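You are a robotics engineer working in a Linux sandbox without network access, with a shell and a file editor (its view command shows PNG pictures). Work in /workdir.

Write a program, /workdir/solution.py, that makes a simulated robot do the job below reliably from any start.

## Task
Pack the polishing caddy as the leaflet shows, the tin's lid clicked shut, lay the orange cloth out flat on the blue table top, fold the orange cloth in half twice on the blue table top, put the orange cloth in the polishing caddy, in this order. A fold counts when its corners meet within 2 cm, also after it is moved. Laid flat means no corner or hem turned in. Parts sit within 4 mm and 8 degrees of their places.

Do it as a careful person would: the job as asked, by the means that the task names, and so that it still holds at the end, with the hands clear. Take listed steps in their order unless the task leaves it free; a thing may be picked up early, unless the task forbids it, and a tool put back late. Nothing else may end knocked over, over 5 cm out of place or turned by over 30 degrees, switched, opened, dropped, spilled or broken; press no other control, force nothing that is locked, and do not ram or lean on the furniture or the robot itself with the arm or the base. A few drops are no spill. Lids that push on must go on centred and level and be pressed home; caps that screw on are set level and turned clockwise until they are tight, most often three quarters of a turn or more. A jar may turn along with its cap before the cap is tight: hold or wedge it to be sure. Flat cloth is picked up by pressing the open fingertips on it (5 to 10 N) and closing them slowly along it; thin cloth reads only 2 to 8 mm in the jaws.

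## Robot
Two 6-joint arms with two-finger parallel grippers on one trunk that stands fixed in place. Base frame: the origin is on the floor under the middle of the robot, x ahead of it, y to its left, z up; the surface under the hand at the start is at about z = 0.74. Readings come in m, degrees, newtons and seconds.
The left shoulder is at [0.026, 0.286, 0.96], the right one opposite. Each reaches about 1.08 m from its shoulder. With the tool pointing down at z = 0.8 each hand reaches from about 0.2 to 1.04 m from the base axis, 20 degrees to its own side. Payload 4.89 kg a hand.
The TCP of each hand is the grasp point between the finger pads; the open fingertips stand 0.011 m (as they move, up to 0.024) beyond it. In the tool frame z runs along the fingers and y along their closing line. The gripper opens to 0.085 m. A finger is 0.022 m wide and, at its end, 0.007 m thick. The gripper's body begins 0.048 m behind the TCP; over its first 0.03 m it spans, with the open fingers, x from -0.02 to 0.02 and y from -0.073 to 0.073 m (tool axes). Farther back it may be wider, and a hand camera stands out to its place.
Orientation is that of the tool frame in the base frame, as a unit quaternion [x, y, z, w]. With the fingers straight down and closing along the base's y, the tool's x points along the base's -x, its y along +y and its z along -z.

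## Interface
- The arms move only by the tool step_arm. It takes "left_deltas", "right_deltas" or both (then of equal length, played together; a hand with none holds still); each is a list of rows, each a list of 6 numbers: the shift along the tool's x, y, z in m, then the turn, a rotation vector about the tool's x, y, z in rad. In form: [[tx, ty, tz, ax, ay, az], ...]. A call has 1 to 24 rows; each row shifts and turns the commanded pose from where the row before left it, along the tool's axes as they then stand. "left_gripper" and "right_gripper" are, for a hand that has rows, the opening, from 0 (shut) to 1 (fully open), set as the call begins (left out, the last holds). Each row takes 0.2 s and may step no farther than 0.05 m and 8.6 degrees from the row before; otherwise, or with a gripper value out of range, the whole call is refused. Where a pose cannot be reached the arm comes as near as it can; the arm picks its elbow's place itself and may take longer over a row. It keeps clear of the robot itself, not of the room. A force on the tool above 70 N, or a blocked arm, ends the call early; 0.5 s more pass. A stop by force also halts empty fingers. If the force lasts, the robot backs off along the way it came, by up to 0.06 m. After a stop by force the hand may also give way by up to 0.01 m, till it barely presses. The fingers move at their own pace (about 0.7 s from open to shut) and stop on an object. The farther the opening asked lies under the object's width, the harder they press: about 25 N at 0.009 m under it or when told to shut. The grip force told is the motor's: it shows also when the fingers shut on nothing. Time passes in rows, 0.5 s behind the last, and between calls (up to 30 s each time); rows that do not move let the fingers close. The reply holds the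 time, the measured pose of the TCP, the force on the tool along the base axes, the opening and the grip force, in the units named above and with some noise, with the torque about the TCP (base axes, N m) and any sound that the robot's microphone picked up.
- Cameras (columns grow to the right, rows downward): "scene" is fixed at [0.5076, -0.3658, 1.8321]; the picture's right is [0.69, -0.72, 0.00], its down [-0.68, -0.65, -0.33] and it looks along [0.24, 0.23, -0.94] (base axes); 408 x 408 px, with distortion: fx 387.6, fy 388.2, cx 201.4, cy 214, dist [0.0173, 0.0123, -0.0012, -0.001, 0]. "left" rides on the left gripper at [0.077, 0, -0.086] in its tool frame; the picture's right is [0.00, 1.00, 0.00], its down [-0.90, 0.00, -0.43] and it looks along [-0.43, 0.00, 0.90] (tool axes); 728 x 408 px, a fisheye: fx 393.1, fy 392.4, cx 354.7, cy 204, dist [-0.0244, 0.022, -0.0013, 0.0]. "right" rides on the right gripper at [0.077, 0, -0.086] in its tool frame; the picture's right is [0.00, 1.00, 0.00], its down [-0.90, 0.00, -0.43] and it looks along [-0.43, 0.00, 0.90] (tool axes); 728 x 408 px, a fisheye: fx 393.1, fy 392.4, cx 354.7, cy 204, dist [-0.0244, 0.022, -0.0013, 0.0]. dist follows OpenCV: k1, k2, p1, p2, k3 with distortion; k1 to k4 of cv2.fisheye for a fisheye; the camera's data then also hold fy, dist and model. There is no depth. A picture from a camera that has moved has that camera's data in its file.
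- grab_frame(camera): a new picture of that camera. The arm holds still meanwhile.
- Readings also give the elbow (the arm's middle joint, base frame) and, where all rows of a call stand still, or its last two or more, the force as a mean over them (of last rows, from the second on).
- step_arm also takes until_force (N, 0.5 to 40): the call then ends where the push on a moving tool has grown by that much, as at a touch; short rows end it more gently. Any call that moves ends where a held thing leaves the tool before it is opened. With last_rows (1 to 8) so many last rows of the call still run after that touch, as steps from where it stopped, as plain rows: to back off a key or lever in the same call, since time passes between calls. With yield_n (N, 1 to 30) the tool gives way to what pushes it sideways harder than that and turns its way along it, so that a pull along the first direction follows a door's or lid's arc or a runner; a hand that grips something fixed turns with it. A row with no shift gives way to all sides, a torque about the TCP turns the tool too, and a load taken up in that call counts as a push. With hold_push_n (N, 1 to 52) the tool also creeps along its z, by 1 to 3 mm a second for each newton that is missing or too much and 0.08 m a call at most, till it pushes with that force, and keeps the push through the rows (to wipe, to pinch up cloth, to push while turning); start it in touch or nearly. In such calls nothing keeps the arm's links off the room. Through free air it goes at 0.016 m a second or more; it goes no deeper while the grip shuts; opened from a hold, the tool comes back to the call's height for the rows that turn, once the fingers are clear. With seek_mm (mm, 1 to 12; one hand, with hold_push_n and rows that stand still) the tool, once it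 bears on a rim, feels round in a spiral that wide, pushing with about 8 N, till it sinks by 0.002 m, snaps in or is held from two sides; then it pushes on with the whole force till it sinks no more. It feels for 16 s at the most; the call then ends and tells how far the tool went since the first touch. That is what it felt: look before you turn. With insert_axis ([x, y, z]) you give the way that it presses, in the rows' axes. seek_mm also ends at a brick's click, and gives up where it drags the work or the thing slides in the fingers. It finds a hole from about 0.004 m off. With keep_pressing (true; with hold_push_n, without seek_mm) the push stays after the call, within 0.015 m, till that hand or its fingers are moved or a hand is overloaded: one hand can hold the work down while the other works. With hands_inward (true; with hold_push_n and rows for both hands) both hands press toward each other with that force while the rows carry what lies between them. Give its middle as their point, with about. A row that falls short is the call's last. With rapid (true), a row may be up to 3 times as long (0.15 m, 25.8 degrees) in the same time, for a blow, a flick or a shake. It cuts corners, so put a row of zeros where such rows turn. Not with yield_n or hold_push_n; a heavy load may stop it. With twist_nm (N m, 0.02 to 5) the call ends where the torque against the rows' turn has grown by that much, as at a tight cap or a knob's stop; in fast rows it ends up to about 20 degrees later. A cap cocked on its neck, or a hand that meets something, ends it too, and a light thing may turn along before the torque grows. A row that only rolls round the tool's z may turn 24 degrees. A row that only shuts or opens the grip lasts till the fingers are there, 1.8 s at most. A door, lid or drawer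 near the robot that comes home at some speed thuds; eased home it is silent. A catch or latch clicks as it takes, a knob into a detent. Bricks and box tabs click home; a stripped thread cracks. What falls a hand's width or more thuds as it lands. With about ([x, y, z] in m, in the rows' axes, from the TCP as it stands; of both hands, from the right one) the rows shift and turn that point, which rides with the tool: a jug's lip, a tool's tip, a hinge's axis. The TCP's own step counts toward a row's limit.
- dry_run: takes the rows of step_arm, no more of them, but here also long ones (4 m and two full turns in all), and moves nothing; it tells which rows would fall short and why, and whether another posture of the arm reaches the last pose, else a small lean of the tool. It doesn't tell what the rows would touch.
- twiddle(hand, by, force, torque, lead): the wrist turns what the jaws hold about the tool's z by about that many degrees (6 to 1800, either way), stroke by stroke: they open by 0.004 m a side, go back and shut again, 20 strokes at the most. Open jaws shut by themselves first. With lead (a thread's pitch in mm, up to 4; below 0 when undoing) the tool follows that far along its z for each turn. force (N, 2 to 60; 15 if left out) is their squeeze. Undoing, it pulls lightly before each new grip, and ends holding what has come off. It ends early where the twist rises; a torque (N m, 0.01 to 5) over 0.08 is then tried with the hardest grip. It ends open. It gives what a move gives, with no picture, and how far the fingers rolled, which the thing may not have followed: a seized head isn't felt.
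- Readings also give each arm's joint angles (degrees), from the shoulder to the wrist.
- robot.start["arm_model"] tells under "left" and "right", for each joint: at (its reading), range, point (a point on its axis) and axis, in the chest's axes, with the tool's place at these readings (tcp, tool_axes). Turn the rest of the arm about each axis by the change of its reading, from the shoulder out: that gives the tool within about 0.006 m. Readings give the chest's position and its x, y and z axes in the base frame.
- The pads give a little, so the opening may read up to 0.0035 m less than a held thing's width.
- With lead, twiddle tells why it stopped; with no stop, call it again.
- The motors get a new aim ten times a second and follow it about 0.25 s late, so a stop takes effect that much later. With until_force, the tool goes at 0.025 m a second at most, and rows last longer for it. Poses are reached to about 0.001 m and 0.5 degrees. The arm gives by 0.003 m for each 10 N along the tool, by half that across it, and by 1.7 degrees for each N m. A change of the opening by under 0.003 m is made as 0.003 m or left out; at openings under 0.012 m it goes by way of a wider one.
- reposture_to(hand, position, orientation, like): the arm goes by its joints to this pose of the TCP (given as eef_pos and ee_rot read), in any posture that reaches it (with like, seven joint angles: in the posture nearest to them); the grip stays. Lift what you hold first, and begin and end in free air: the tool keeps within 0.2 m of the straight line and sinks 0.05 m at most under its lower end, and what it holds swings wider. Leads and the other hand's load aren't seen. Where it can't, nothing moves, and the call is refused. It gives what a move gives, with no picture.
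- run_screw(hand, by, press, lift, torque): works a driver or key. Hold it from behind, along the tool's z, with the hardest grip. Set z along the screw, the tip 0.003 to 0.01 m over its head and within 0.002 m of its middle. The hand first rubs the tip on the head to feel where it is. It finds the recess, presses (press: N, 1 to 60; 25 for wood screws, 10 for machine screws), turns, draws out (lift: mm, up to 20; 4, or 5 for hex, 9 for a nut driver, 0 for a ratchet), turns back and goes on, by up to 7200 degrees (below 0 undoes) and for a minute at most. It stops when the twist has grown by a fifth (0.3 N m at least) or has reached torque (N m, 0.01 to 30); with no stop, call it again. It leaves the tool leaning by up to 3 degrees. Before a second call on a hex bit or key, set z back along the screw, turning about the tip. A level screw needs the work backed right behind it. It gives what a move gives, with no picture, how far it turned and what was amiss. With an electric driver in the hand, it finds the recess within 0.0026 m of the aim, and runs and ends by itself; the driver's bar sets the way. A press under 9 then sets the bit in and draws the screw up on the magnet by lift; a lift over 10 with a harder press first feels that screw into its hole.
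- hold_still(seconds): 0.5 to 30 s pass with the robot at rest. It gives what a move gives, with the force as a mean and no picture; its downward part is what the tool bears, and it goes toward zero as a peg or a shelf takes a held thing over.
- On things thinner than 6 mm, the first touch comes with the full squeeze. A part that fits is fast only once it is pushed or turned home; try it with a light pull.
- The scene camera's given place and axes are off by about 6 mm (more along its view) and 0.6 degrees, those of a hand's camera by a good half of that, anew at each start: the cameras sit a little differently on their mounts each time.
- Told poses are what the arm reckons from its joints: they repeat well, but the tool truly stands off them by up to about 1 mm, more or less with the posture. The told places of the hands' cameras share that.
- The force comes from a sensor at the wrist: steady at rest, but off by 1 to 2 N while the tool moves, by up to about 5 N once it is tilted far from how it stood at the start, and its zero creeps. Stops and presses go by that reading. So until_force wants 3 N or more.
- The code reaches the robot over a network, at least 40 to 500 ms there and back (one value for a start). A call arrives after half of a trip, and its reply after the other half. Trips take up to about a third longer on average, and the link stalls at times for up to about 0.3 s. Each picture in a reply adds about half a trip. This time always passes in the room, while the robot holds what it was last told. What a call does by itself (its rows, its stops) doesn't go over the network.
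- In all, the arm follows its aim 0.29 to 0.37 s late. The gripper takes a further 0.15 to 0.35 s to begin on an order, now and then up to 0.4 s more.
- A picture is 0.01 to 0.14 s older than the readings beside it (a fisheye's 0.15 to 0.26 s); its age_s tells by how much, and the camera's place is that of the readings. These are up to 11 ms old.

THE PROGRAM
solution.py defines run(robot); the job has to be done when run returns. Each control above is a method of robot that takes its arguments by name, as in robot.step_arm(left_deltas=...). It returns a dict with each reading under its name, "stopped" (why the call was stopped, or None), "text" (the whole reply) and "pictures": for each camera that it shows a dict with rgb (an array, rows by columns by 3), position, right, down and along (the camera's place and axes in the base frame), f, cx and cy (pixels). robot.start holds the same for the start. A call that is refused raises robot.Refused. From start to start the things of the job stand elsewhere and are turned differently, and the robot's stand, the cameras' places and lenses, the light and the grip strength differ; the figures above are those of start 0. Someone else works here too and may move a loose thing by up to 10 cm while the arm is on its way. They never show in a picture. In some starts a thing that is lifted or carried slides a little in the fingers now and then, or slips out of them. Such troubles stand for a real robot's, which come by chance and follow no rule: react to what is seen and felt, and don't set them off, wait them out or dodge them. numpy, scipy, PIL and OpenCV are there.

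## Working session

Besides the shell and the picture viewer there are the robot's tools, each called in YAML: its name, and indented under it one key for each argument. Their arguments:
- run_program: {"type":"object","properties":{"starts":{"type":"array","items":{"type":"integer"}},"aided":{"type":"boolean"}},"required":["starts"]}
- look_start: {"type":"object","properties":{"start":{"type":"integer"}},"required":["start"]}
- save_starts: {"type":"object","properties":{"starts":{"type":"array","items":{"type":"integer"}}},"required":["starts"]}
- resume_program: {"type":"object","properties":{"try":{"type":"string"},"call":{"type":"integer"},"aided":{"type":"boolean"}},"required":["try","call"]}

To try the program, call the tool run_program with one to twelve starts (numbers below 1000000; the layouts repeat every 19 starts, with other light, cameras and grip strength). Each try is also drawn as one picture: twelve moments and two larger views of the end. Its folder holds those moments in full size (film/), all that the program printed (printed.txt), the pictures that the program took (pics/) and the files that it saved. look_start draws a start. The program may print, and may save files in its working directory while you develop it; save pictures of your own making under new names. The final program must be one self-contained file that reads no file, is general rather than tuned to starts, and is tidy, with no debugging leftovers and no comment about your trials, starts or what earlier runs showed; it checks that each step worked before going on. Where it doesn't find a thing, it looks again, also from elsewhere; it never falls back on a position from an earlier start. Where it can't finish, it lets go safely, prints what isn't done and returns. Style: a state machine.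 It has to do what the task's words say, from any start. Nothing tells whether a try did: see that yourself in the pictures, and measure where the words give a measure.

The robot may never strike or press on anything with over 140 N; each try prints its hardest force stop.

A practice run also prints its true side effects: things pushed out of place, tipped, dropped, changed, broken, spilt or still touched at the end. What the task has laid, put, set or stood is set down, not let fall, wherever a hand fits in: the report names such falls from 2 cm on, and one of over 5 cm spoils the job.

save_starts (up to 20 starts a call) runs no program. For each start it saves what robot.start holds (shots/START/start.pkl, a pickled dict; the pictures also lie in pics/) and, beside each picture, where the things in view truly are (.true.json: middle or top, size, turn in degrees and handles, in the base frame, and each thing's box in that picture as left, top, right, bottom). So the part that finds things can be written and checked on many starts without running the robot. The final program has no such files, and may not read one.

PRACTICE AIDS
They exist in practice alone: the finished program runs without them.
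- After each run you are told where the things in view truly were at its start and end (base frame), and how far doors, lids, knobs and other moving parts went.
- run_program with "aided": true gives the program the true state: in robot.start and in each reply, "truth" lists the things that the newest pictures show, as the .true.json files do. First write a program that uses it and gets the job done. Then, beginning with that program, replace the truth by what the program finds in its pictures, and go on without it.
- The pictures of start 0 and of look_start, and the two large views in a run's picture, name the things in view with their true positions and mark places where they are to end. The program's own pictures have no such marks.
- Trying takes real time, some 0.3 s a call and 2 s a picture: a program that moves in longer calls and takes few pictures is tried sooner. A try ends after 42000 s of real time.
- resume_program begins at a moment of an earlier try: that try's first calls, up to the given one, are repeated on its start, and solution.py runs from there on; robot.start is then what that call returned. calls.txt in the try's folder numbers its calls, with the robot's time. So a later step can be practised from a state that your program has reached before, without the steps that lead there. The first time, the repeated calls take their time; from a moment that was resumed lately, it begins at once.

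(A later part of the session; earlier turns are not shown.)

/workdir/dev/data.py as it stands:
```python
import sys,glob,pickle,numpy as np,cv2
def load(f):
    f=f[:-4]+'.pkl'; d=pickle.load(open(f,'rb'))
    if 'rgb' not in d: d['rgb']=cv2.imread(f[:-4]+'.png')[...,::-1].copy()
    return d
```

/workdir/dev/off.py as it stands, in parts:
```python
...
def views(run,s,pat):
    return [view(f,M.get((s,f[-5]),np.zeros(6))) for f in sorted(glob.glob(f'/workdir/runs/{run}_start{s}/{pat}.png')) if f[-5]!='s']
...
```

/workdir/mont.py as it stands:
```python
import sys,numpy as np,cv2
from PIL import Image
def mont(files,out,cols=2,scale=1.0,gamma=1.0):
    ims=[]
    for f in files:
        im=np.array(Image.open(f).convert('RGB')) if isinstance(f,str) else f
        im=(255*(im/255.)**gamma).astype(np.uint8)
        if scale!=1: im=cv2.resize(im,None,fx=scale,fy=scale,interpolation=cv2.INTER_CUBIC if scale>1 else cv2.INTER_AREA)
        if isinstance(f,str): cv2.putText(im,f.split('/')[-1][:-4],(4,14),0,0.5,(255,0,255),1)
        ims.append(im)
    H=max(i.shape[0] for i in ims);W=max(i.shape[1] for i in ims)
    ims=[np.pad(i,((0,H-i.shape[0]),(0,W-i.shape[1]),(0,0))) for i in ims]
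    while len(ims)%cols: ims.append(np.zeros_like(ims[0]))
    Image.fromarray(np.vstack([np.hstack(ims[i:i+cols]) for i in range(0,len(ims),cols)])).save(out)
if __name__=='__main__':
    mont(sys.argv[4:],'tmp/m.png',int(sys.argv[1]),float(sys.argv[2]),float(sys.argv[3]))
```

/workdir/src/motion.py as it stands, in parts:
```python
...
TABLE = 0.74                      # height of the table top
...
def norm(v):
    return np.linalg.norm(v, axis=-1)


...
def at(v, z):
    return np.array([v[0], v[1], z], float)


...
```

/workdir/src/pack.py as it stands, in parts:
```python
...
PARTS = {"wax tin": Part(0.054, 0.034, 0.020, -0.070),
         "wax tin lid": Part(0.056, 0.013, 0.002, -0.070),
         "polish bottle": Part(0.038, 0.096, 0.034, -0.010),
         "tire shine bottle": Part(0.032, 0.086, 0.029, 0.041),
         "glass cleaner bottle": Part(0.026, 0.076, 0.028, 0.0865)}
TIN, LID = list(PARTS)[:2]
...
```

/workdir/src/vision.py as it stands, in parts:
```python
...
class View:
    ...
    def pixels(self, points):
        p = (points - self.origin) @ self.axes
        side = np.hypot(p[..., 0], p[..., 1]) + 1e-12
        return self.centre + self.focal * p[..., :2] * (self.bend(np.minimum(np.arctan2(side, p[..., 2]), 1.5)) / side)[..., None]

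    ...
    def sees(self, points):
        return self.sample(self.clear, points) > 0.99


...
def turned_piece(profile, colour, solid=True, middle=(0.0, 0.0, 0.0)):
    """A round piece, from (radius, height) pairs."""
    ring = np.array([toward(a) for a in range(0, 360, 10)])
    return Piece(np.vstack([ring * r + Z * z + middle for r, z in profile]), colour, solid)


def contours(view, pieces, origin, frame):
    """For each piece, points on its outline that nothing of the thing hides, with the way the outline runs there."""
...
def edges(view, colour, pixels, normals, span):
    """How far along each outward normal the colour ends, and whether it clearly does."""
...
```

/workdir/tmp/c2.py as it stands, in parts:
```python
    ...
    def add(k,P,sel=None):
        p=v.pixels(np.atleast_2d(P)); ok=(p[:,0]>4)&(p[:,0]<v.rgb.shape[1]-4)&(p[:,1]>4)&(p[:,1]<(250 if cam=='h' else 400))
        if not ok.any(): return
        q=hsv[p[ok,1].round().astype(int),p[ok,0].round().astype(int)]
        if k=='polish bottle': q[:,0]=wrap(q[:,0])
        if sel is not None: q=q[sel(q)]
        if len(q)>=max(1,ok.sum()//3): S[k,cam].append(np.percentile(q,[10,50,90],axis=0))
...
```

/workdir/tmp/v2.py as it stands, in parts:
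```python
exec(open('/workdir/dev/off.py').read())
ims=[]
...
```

View /workdir/tmp/m.png

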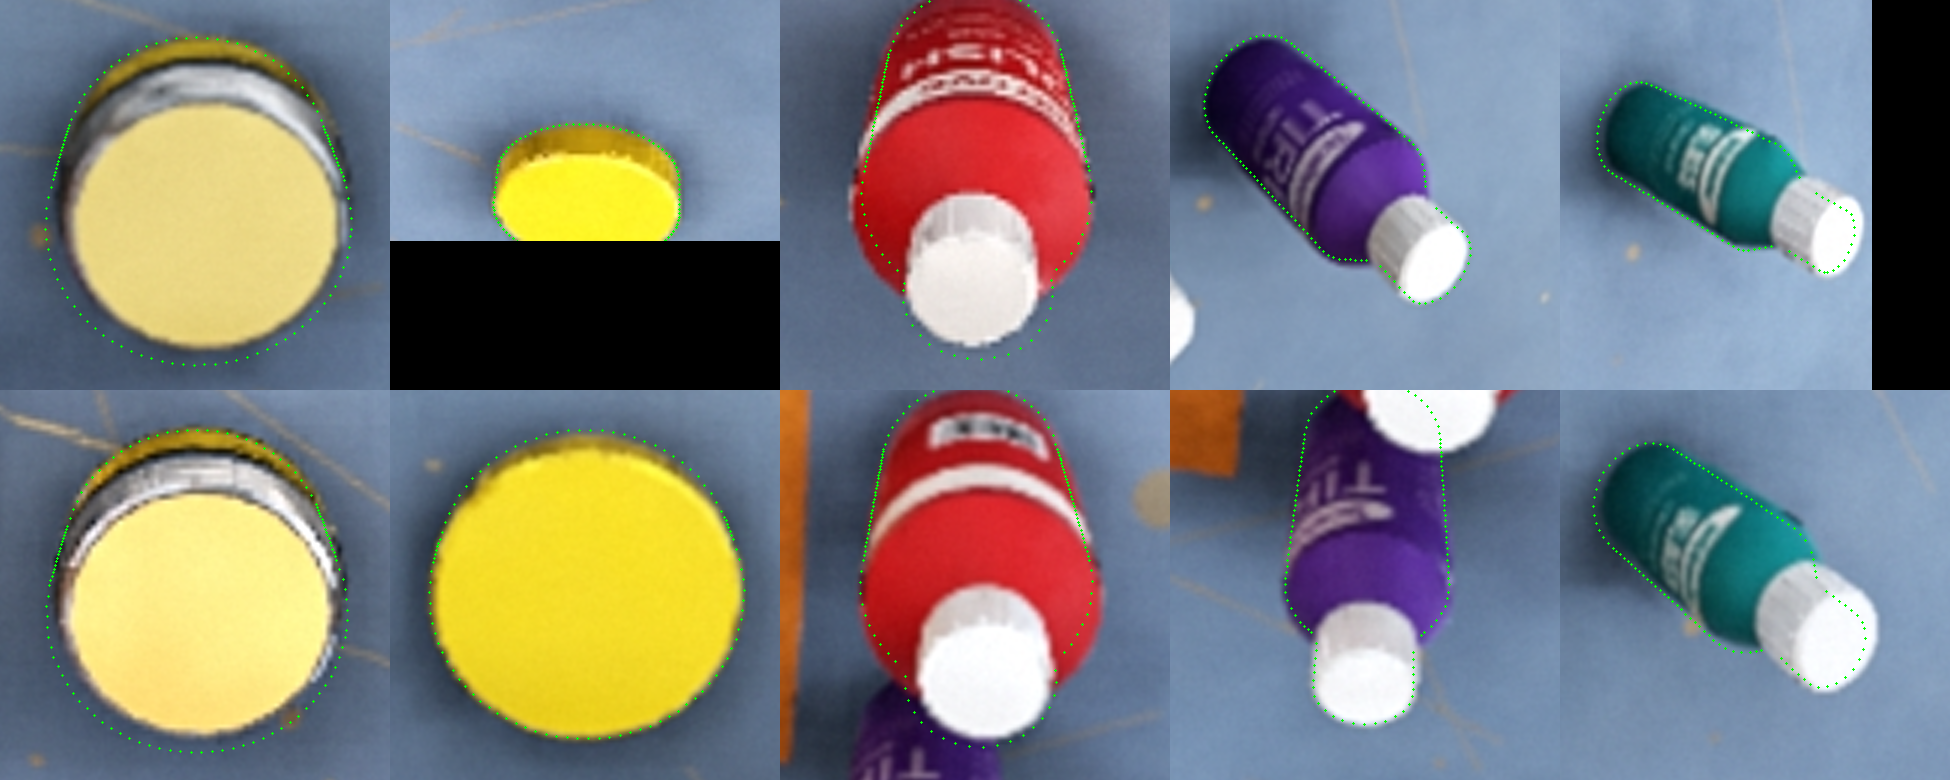

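```bash
cd /workdir; cat > tmp/v3.py <<'E'
exec(open('/workdir/dev/off.py').read())
COL={'polish bottle':'red','tire shine bottle':'purple','glass cleaner bottle':'teal'}
def shape(n,q):
    q=np.array(q)/1000
    if n==TIN: return [turned_piece([(q[0],0),(q[0],q[1])],'yellow'),turned_piece([(q[2],q[3])],'yellow')]
    if n==LID: return [turned_piece([(q[0],0),(q[0],q[1]),(q[2],.013)],'yellow')]
    return [turned_piece([(q[0],0),(q[0],q[1]),(q[2],q[3])],COL[n]),turned_piece([(q[4],q[3]),(q[4],q[5])],'white')]
Q={TIN:[27,18,23.5,34],LID:[28,12,27],'polish bottle':[19,66,9,81,9,96],'tire shine bottle':[16,58,9,71,9,86],'glass cleaner bottle':[13,50,9,61,9,76]}
VV=[v for s in(0,1,3,5,4,10,12) for v in views('017',s,'p*_pick_[rl]')]
for n,q in Q.items():
    C=[]
    for v in VV:
        if n in v.T:
            c=np.array(v.T[n]['centre']); p=v.pixels(c)
            if v.sees(c[None,None])[0,0] and abs(c[2]-TABLE-PARTS[n].height/2)<.002 and 70<p[0]<660 and p[1]>60 and norm(c-v.origin)<.32: C.append((v,at(c,TABLE)))
    C=C[:16]
    def score(q,rep=False):
        P=shape(n,q); tot=0; D=[]
        for v,c in C:
            r=fit([v],P,c,np.eye(3),[.003,.003,0,0,0,0],(4,2)); D.append([*(r.origin-c)[:2]*1000,r.share]); s=0;m=0
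            for col,p,w in contours(v,P,r.origin,r.frame):
                if not len(p): continue
                px=v.pixels(r.origin+p); a=v.pixels(r.origin+p+1e-4*w)-px; o,g,si=edges(v,col,px,a[:,::-1]*[1,-1]/norm(a)[:,None],3); s+=(np.exp(-o**2/2)*g).sum(); m+=si.sum()
            tot+=s/max(m,1)
        if rep: print('  err',np.array(D).mean(0),np.array(D).std(0),len(C))
        return tot/len(C)
    best=score(q)
    for st in(2,1,.5,.25):
      for i in range(len(q)):
        for d in(st,-st):
          while 1:
            t=list(q); t[i]+=d; sc=score(t)
            if sc>best+1e-3: best,q=sc,t
            else: break
    print(n,q,round(best,3)); score(q,True)
E
time python3 tmp/v3.py
```

```text
wax tin [28, 0, 23.5, 31.25] 0.756
  err [1.25 0.   0.81] [0.58 0.8  0.02] 9
wax tin lid [28, 10, 26.5] 0.895
  err [0.67 0.15 0.98] [0.66 0.61 0.02] 10
polish bottle [19.25, 68.0, 9, 80, 9, 93.75] 0.761
  err [0.56 0.39 0.9 ] [0.67 1.4  0.04] 9
tire shine bottle [16, 59, 8.5, 71.25, 9, 84.5] 0.735
  err [0.39 0.17 0.86] [0.8  0.69 0.08] 14
glass cleaner bottle [13, 48, 7, 59.5, 9.25, 74] 0.768
  err [0.46 0.73 0.91] [0.74 1.14 0.05] 16
real	0m25.659s
user	0m25.297s
sys	0m0.397s
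```

```bash
cd /workdir && ls && ls src dev tmp && wc -l src/*.py dev/*.py && cat src/motion.py
```

```text
an.py
an2.py
an3.py
an4.py
an5.py
dev
mk.py
mont.py
pics
runs
shots
show.sh
solution.py
src
start0
sum.sh
tmp
tools_sheet.py
tools_tab.py
dev:
cam.py
cl4.py
cl5.py
d1.py
d2.py
data.py
e1.py
e10.py
e11.py
e12.py
e13.py
e2.py
e3.py
e4.py
e5.py
e6.py
e7.py
e8.py
e9.py
fake.py
fake2.py
hook.py
lib0.py
lib1.py
lib2.py
off.py
p1.py

src:
cloth0.py
motion.py
pack.py
vision.py

tmp:
a.png
a6.py
c1.py
c2.py
edge0.py
f
f1.py
f2.py
g.py
k.py
k2.py
k3.py
layouts.txt
log.txt
m.png
mounts.pkl
p00_fold1_l.pkl
p00_fold1_l.png
p00_half2_l.pkl
p00_half2_l.png
p00_heap_l.pkl
p00_heap_l.png
p00_shut1_r.pkl
p00_shut1_r.png
p00_shut2_r.pkl
p00_shut2_r.png
p00_x_r.pkl
p00_x_r.png
p01_fold1_l.pkl
p01_fold1_l.png
p01_half2_r.pkl
p01_half2_r.png
p01_pre2_r.pkl
p01_pre2_r.png
p01_pre_r.pkl
p01_pre_r.png
p01_shut1_l.pkl
p01_shut1_l.png
p01_shut2_l.pkl
p01_shut2_l.png
p01_shut2_r.pkl
p01_shut2_r.png
p01_x_l.pkl
p01_x_l.png
p02_over2_r.pkl
p02_over2_r.png
p02_precarry_s.pkl
p02_precarry_s.png
p02_raised_r.pkl
p02_raised_r.png
p02_shut2_l.pkl
p02_shut2_l.png
p02_shut2_r.pkl
p02_shut2_r.png
p02_up1_r.pkl
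p02_up1_r.png
p02_x_r.pkl
p02_x_r.png
p03_plan_s.pkl
p03_plan_s.png
p03_precarry_s.pkl
p03_precarry_s.png
p03_shut2_r.pkl
p03_shut2_r.png
p03_shut3_l.pkl
p03_shut3_l.png
p03_x_l.pkl
p03_x_l.png
p03_x_r.pkl
p03_x_r.png
p04_over2_r.pkl
p04_over2_r.png
p04_precarry_s.pkl
p04_precarry_s.png
p04_shut2_l.pkl
p04_shut2_l.png
p04_shut3_r.pkl
p04_shut3_r.png
p04_up3_l.pkl
p04_up3_l.png
p04_x_l.pkl
p04_x_l.png
p04_x_r.pkl
p04_x_r.png
p05_end_r.pkl
p05_end_r.png
p05_plan_s.pkl
p05_plan_s.png
p05_pre_r.pkl
p05_pre_r.png
p05_precarry_s.pkl
p05_precarry_s.png
p05_shut3_l.pkl
p05_shut3_l.png
p05_shut3_r.pkl
p05_shut3_r.png
p05_x_l.pkl
p05_x_l.png
p05_x_r.pkl
p05_x_r.png
p06_end_r.pkl
p06_end_r.png
p06_in3_l.pkl
p06_in3_l.png
p06_pre_r.pkl
p06_pre_r.png
p06_precarry_s.pkl
p06_precarry_s.png
p06_raised_r.pkl
p06_raised_r.png
p06_up3_l.pkl
p06_up3_l.png
p06_x_l.pkl
p06_x_l.png
p07_end_r.pkl
p07_end_r.png
p07_precarry_s.pkl
p07_precarry_s.png
p07_raised_r.pkl
p07_raised_r.png
p07_shut3_l.pkl
p07_shut3_l.png
p07_shut3_r.pkl
p07_shut3_r.png
p08_carry_s.pkl
p08_carry_s.png
p08_shut3_l.pkl
p08_shut3_l.png
p08_shut3_r.pkl
p08_shut3_r.png
p08_up3_l.pkl
p08_up3_l.png
p09_end_r.pkl
p09_end_r.png
p09_plan_s.pkl
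p09_plan_s.png
p09_up3_l.pkl
p09_up3_l.png
p10_end_r.pkl
p10_end_r.png
sheet0.png
sheet1.png
t.py
t2.py
t3.py
v1.py
v2.py
v3.py
    32 src/cloth0.py
   240 src/motion.py
    49 src/pack.py
   251 src/vision.py
    38 dev/cam.py
    35 dev/cl4.py
    47 dev/cl5.py
    18 dev/d1.py
    18 dev/d2.py
     5 dev/data.py
    21 dev/e1.py
    78 dev/e10.py
   118 dev/e11.py
   156 dev/e12.py
   165 dev/e13.py
    34 dev/e2.py
    74 dev/e3.py
    82 dev/e4.py
    61 dev/e5.py
    63 dev/e6.py
    74 dev/e7.py
   104 dev/e8.py
    88 dev/e9.py
    23 dev/fake.py
    30 dev/fake2.py
    29 dev/hook.py
    69 dev/lib0.py
    91 dev/lib1.py
   126 dev/lib2.py
    22 dev/off.py
   140 dev/p1.py
  2381 total
"""Packs the polishing caddy, lays the cloth flat, folds it twice and lays it in the caddy's tray."""
from collections import namedtuple
from itertools import combinations

import cv2
import numpy as np
from scipy.optimize import least_squares
from scipy.spatial.transform import Rotation

X, Y, Z = np.eye(3)
HANDS = ("left", "right")
TABLE = 0.74                      # height of the table top
FULL = 0.085                      # widest opening of the jaws
TIP = 0.0245                      # how far the shut fingertips stand beyond the TCP
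DOWN = np.diag([-1.0, 1.0, -1.0])


class Trouble(Exception):
    """A step did not work out."""


# ---------------------------------------------------------------- geometry
# A pose is [x, y, z, yaw, lean_x, lean_y]: the TCP, the roll about the fingers and how many
# degrees the fingers lean from straight down toward the base's x and y.

def norm(v):
    return np.linalg.norm(v, axis=-1)


def unit(v):
    return np.asarray(v, float) / norm(v)


def at(v, z):
    return np.array([v[0], v[1], z], float)


def flat(v):
    return at(v, 0.0)


def heading(v):
    return np.degrees(np.arctan2(v[1], v[0]))


def toward(angle):
    return np.array([np.cos(np.radians(angle)), np.sin(np.radians(angle)), 0.0])


def wrap(angle, period=360.0):
    return (angle + period / 2) % period - period / 2


def spin(degrees):
    return cv2.Rodrigues(np.radians(np.asarray(degrees, float)))[0]


def turn(angle):
    return spin(Z * angle)


def tip_reach(opening):
    """How far the fingertips stand beyond the TCP at this opening."""
    return TIP - 0.057 * (0.9956 - np.sqrt(1 - (opening / 0.114 - 0.094) ** 2))


def axes(pose):
    return spin([pose[5], -pose[4], 0.0]) @ turn(pose[3]) @ DOWN


def pose_at(point, yaw=0.0, lean=(0.0, 0.0), back=0.0):
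    """The pose whose TCP stands `back` behind the point."""
    pose = np.array([*point, yaw, lean[0], lean[1]], float)
    pose[:3] -= axes(pose)[:, 2] * back
    return pose


def pose_of(point, frame, near_yaw, back=0.0):
    """As pose_at, for tool axes given as a matrix."""
    side = np.hypot(*frame[:2, 2])
    lean = frame[:2, 2] * np.degrees(np.arctan2(side, -frame[2, 2])) / max(side, 1e-9)
    yaw = heading((spin([-lean[1], lean[0], 0.0]) @ frame @ DOWN)[:, 0])
    return pose_at(point, near_yaw + wrap(yaw - near_yaw), lean, back)


def shifted(pose, by):
    return np.r_[pose[:3] + by, pose[3:]]


def box_points(xs, ys, zs):
    return np.stack(np.meshgrid(xs, ys, zs), -1).reshape(-1, 3)


def hand_points(opening):
    """Points on the outside of the fingers, the gripper, its camera and the wrist, in tool axes."""
    half, tip = opening / 2, tip_reach(opening)
    side = np.vstack([box_points([-0.011, 0, 0.011], [half, half + 0.008], [tip, tip - 0.018]),
                      box_points([-0.014, 0.014], [half, half + 0.02], [tip - 0.038]),
                      box_points([-0.02, 0, 0.02], [0.02, 0.035, 0.05 + half / 2], [-0.04, -0.07])])
    ring = np.array([toward(a) for a in range(0, 360, 30)])
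    return np.vstack([side, side * [1, -1, 1],
                      box_points([0.058, 0.077, 0.096], [-0.018, 0.018], [-0.068, -0.1]),
                      box_points([-0.06], [-0.025, 0.025], [-0.08, -0.13]),
                      *[ring * r - Z * z for r, z in ((0.04, 0.078), (0.045, 0.13), (0.06, 0.19), (0.065, 0.26))]])


def clearance(points, posts):
    """Least gap between points and upright posts, given as rows of x, y, radius and top."""
    if not len(posts):
        return 1.0
    beside = norm(points[:, None, :2] - posts[:, :2]) - posts[:, 2]
    return np.maximum(beside, points[:, None, 2] - posts[:, 3]).min()


# ---------------------------------------------------------------- the arms

class Reach:
    """Tells from the arm's model whether it can take a pose, and where its wrist then is."""

    def __init__(self, start, hand):
        model = start["arm_model"][hand]
        p, normal = np.array(model["point"]), np.array(model["axis"][1])
        span = lambda a, b: norm((a - b) - normal * ((a - b) @ normal))
        self.base = p[0] + start["chest position"]
        self.offset, self.forearm_offset = (p[5] - p[0]) @ normal, (p[4] - p[0]) @ normal
        self.length = span(p[3], p[1]) + span(p[4], p[3])
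        self.link = span(at(p[6], p[5][2]), p[5])
        self.hand = p[5][2] - model["tcp"][2]

    def posture(self, pose):
        """The wrist seen from the shoulder, the heading of the arm's plane and the way of the wrist's link."""
        z = axes(pose)[:, 2]
        wrist = pose[:3] - self.hand * z - self.base
        plane = heading(wrist) - np.degrees(np.arcsin(np.clip(self.offset / np.hypot(*wrist[:2]), -1, 1)))
        return wrist, plane, unit(-z[2] * toward(plane) + (z @ toward(plane)) * Z)

    def spare(self, pose):
        """Length that the arm has to spare at this pose; below zero if the wrist cannot roll so far."""
        x, _, z = axes(pose).T
        wrist, plane, link = self.posture(pose)
        roll = np.degrees(np.arctan2(np.cross(link, x) @ z, -link @ x))
        roll = pose[3] - plane + wrap(roll - pose[3] + plane)
        end = wrist - self.link * link
        stretch = np.hypot(end @ toward(plane), end[2])
        return min(self.length - stretch, (170 - abs(roll)) * 0.002, np.hypot(*wrist[:2]) - 0.22)

    def wrist_points(self, pose):
        """Points on the underside of the wrist's housings, which hang low when the hand is slanted."""
        wrist, plane, link = self.posture(pose)
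        side = toward(plane + 90) * (self.forearm_offset - self.offset)
        end = wrist + self.base - self.link * link
        middles = np.array([end + side * k for k in (1.3, 0.9, 0.45, 0.0)] + [end + link * self.link * k for k in (0.6, 1.2)])
        shell = [-Z] + [toward(a) * r - Z * np.sqrt(1 - r * r) for a in range(0, 360, 60) for r in (0.7, 1.0)]
        return (middles[:, None] + 0.05 * np.array(shell)).reshape(-1, 3)


class Arms:
    """Moves the hands through poses in the base frame and keeps the newest readings."""

    def __init__(self, robot):
        self.robot, self.last = robot, robot.start
        self.reach = {h: Reach(robot.start, h) for h in HANDS}
        self.aim = {h: np.zeros(6) for h in HANDS}
        self.aim = {h: self.measured(h) for h in HANDS}
        self.adrift = set()       # hands whose aim is only estimated, after a stop or a push

    def measured(self, hand):
        frame = Rotation.from_quat(self.last[hand + "_ee_rot"]).as_matrix()
        return pose_of(self.last[hand + "_eef_pos"], frame, self.aim[hand][3])

    def force(self, hand):
        return np.array(self.last[hand + "_ft_force"])

    def width(self, hand):
        return self.last[hand + "_width"]

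    def path(self, waypoints, step, angle):
        now = {h: self.aim[h] for h in waypoints[0]}
        path = {h: [] for h in now}
        for goal in waypoints:
            count = max(max(norm((goal[h] - now[h])[:3]) / step, norm((goal[h] - now[h])[3:]) / angle) for h in now)
            for h in now:
                path[h] += list(np.linspace(now[h], goal[h], max(1, int(np.ceil(count - 1e-6))) + 1)[1:])
            now = goal
        return path

    def rows(self, hand, poses):
        return [[*map(float, axes(a).T @ (b - a)[:3]), *map(float, Rotation.from_matrix(axes(a).T @ axes(b)).as_rotvec())]
                for a, b in zip([self.aim[hand]] + poses, poses)]

    def move(self, *waypoints, step=0.048, angle=8.0, grip=None, **options):
        """Goes through waypoints ({hand: pose}). Returns False if the robot stopped it on the way."""
        path = self.path(waypoints, step, angle)
        for first in range(0, len(next(iter(path.values()))), 24):
            part = {h: poses[first:first + 24] for h, poses in path.items()}
            orders = {h + "_deltas": self.rows(h, poses) for h, poses in part.items()}
            if grip is not None:
                orders.update({h + "_gripper": float(np.clip(grip / FULL, 0, 1)) for h in part})
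            self.last = self.robot.step_arm(**orders, **options)
            short = "out of reach" in self.last["text"]
            for h, poses in part.items():
                self.keep_track(h, poses[-1], short or self.last["stopped"] or "seek_mm" in options, "hold_push_n" in options)
            if short:
                raise Trouble("an arm could not reach a pose")
            if self.last["stopped"]:
                return False
        return True

    def keep_track(self, hand, goal, cut_short, pushed):
        """Works out where the hand is commanded to be: a stop or a push leaves that off the goal."""
        self.aim[hand] = goal
        seen, give = self.measured(hand), 0.0003 * self.force(hand)
        loaded = norm(self.force(hand)) > 3
        if cut_short:
            turned = norm((seen - goal)[3:]) > 1.5
            self.aim[hand] = shifted(seen if turned else np.r_[seen[:3], goal[3:]], -give * loaded)
            self.adrift.add(hand)
        elif pushed:
            along = axes(seen)[:, 2]
            self.aim[hand] = shifted(goal, along * (((seen - goal)[:3] - give) @ along))
            self.adrift.add(hand)

    def settle(self, hands):
        """Waits in free air till the hands are at rest and takes their aim from where they stand."""
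        if self.adrift & set(hands):
            self.stay(hands, 2)
            for h in self.adrift & set(hands):
                self.aim[h] = np.r_[self.measured(h)[:3], self.aim[h][3:]]
            self.adrift -= set(hands)

    def go(self, *waypoints, **options):
        """A move through free air, which nothing should stop."""
        if not self.move(*waypoints, **options):
            raise Trouble(self.last["stopped"])

    def stay(self, hands, rows=1, **options):
        return self.move(*[{h: self.aim[h] for h in hands}] * rows, **options)

    def nudge(self, hands, by, **options):
        return self.move({h: shifted(self.aim[h], by) for h in hands}, **options)
```

```bash
cd /workdir && cat src/pack.py src/cloth0.py
```

```text
# ---------------------------------------------------------------- the things

# width, height: of the part; grip: height of the fingertips over its foot; well: where it goes along the row
Part = namedtuple("Part", "width height grip well")
PARTS = {"wax tin": Part(0.054, 0.034, 0.020, -0.070),
         "wax tin lid": Part(0.056, 0.013, 0.002, -0.070),
         "polish bottle": Part(0.038, 0.096, 0.034, -0.010),
         "tire shine bottle": Part(0.032, 0.086, 0.029, 0.041),
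         "glass cleaner bottle": Part(0.026, 0.076, 0.028, 0.0865)}
TIN, LID = list(PARTS)[:2]
WELL_ROW = 0.1055                 # the caddy's own y of its wells
FLOOR, BLOCK, RIM = TABLE + 0.004, TABLE + 0.020, TABLE + 0.030
PARK = {"left": pose_at([0.42, 0.58, 1.0]), "right": pose_at([0.50, -0.45, 1.0])}
OTHER = {"left": "right", "right": "left"}


def on_caddy(caddy, points):
    """From the caddy's own x and y, and a height, to the base frame. caddy is [x, y, yaw]."""
    return np.asarray(points, float) @ turn(caddy[2]).T + flat(caddy)


def seat(caddy, name):
    return on_caddy(caddy, [PARTS[name].well, WELL_ROW, FLOOR + (0.023 if name == LID else 0.0)])


def outline(corners, gap=0.012):
    return np.vstack([np.linspace(a, b, int(norm(b - a) / gap) + 2) for a, b in zip(corners, np.roll(corners, -1, 0))])


def rectangle(x0, x1, y0, y1, z):
    return np.array([[x0, y0, z], [x1, y0, z], [x1, y1, z], [x0, y1, z]])


def as_posts(points, radius):
    return np.insert(np.reshape(points, (-1, 3)), 2, radius, axis=1)


def holding(name, foot, yaw, tilt):
    """The hand's pose on a part that stands at foot; tilt leans the fingers about their closing line."""
    part, sine = PARTS[name], np.sin(np.radians(tilt))
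    pad = min(0.018, (part.height - part.grip) / 2)
    tips = foot + Z * (part.grip + 0.011 * abs(sine)) + toward(yaw) * pad * sine
    return pose_at(tips, yaw, toward(yaw)[:2] * tilt, tip_reach(part.width))


def wide(name):
    return min(FULL, PARTS[name].width + 0.026)


def slanted(tip, bearing, tilt, yaw):
    """The shut fingertips at tip, pointing along bearing and tilted that far from straight down."""
    return pose_at(tip, yaw, toward(bearing)[:2] * tilt, TIP)


def tip_of(pose):
    return pose[:3] + axes(pose)[:, 2] * TIP


def upper_side(pose):
    """The way from the lower finger to the upper one."""
    line = axes(pose)[:, 1]
    return line * np.sign(line[2])


def parted(pose, opening):
    """The pose at which the lower fingertip, at this opening, stands where it does in the shut pose."""
    return shifted(pose, upper_side(pose) * opening / 2 + axes(pose)[:, 2] * (TIP - tip_reach(opening)))


def page_turn(start, end, side, skew, V, count=24):
    """Poses that carry a clamped end of the strip over, from fingertips at start to fingertips at end."""
    poses = []
    for t in np.linspace(0, 1, count + 1):
        arc = max(np.sin(np.pi * t), 0)
        bearing = side * (V['bearing'] + (180 - 2 * V['bearing']) * t) + 2 * skew * t
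        tilt = V['tilt0'] + (V['tilt1'] - V['tilt0']) * t + V['mid'] * arc ** 2
        tip = start + (end - start) * (0.25 * (1 - np.cos(np.pi * t)) + 0.5 * t) + Z * V['H'] * arc ** 0.8
        poses.append(slanted(tip, bearing, tilt, bearing + 90 - side * 180 * t))
    return poses
```

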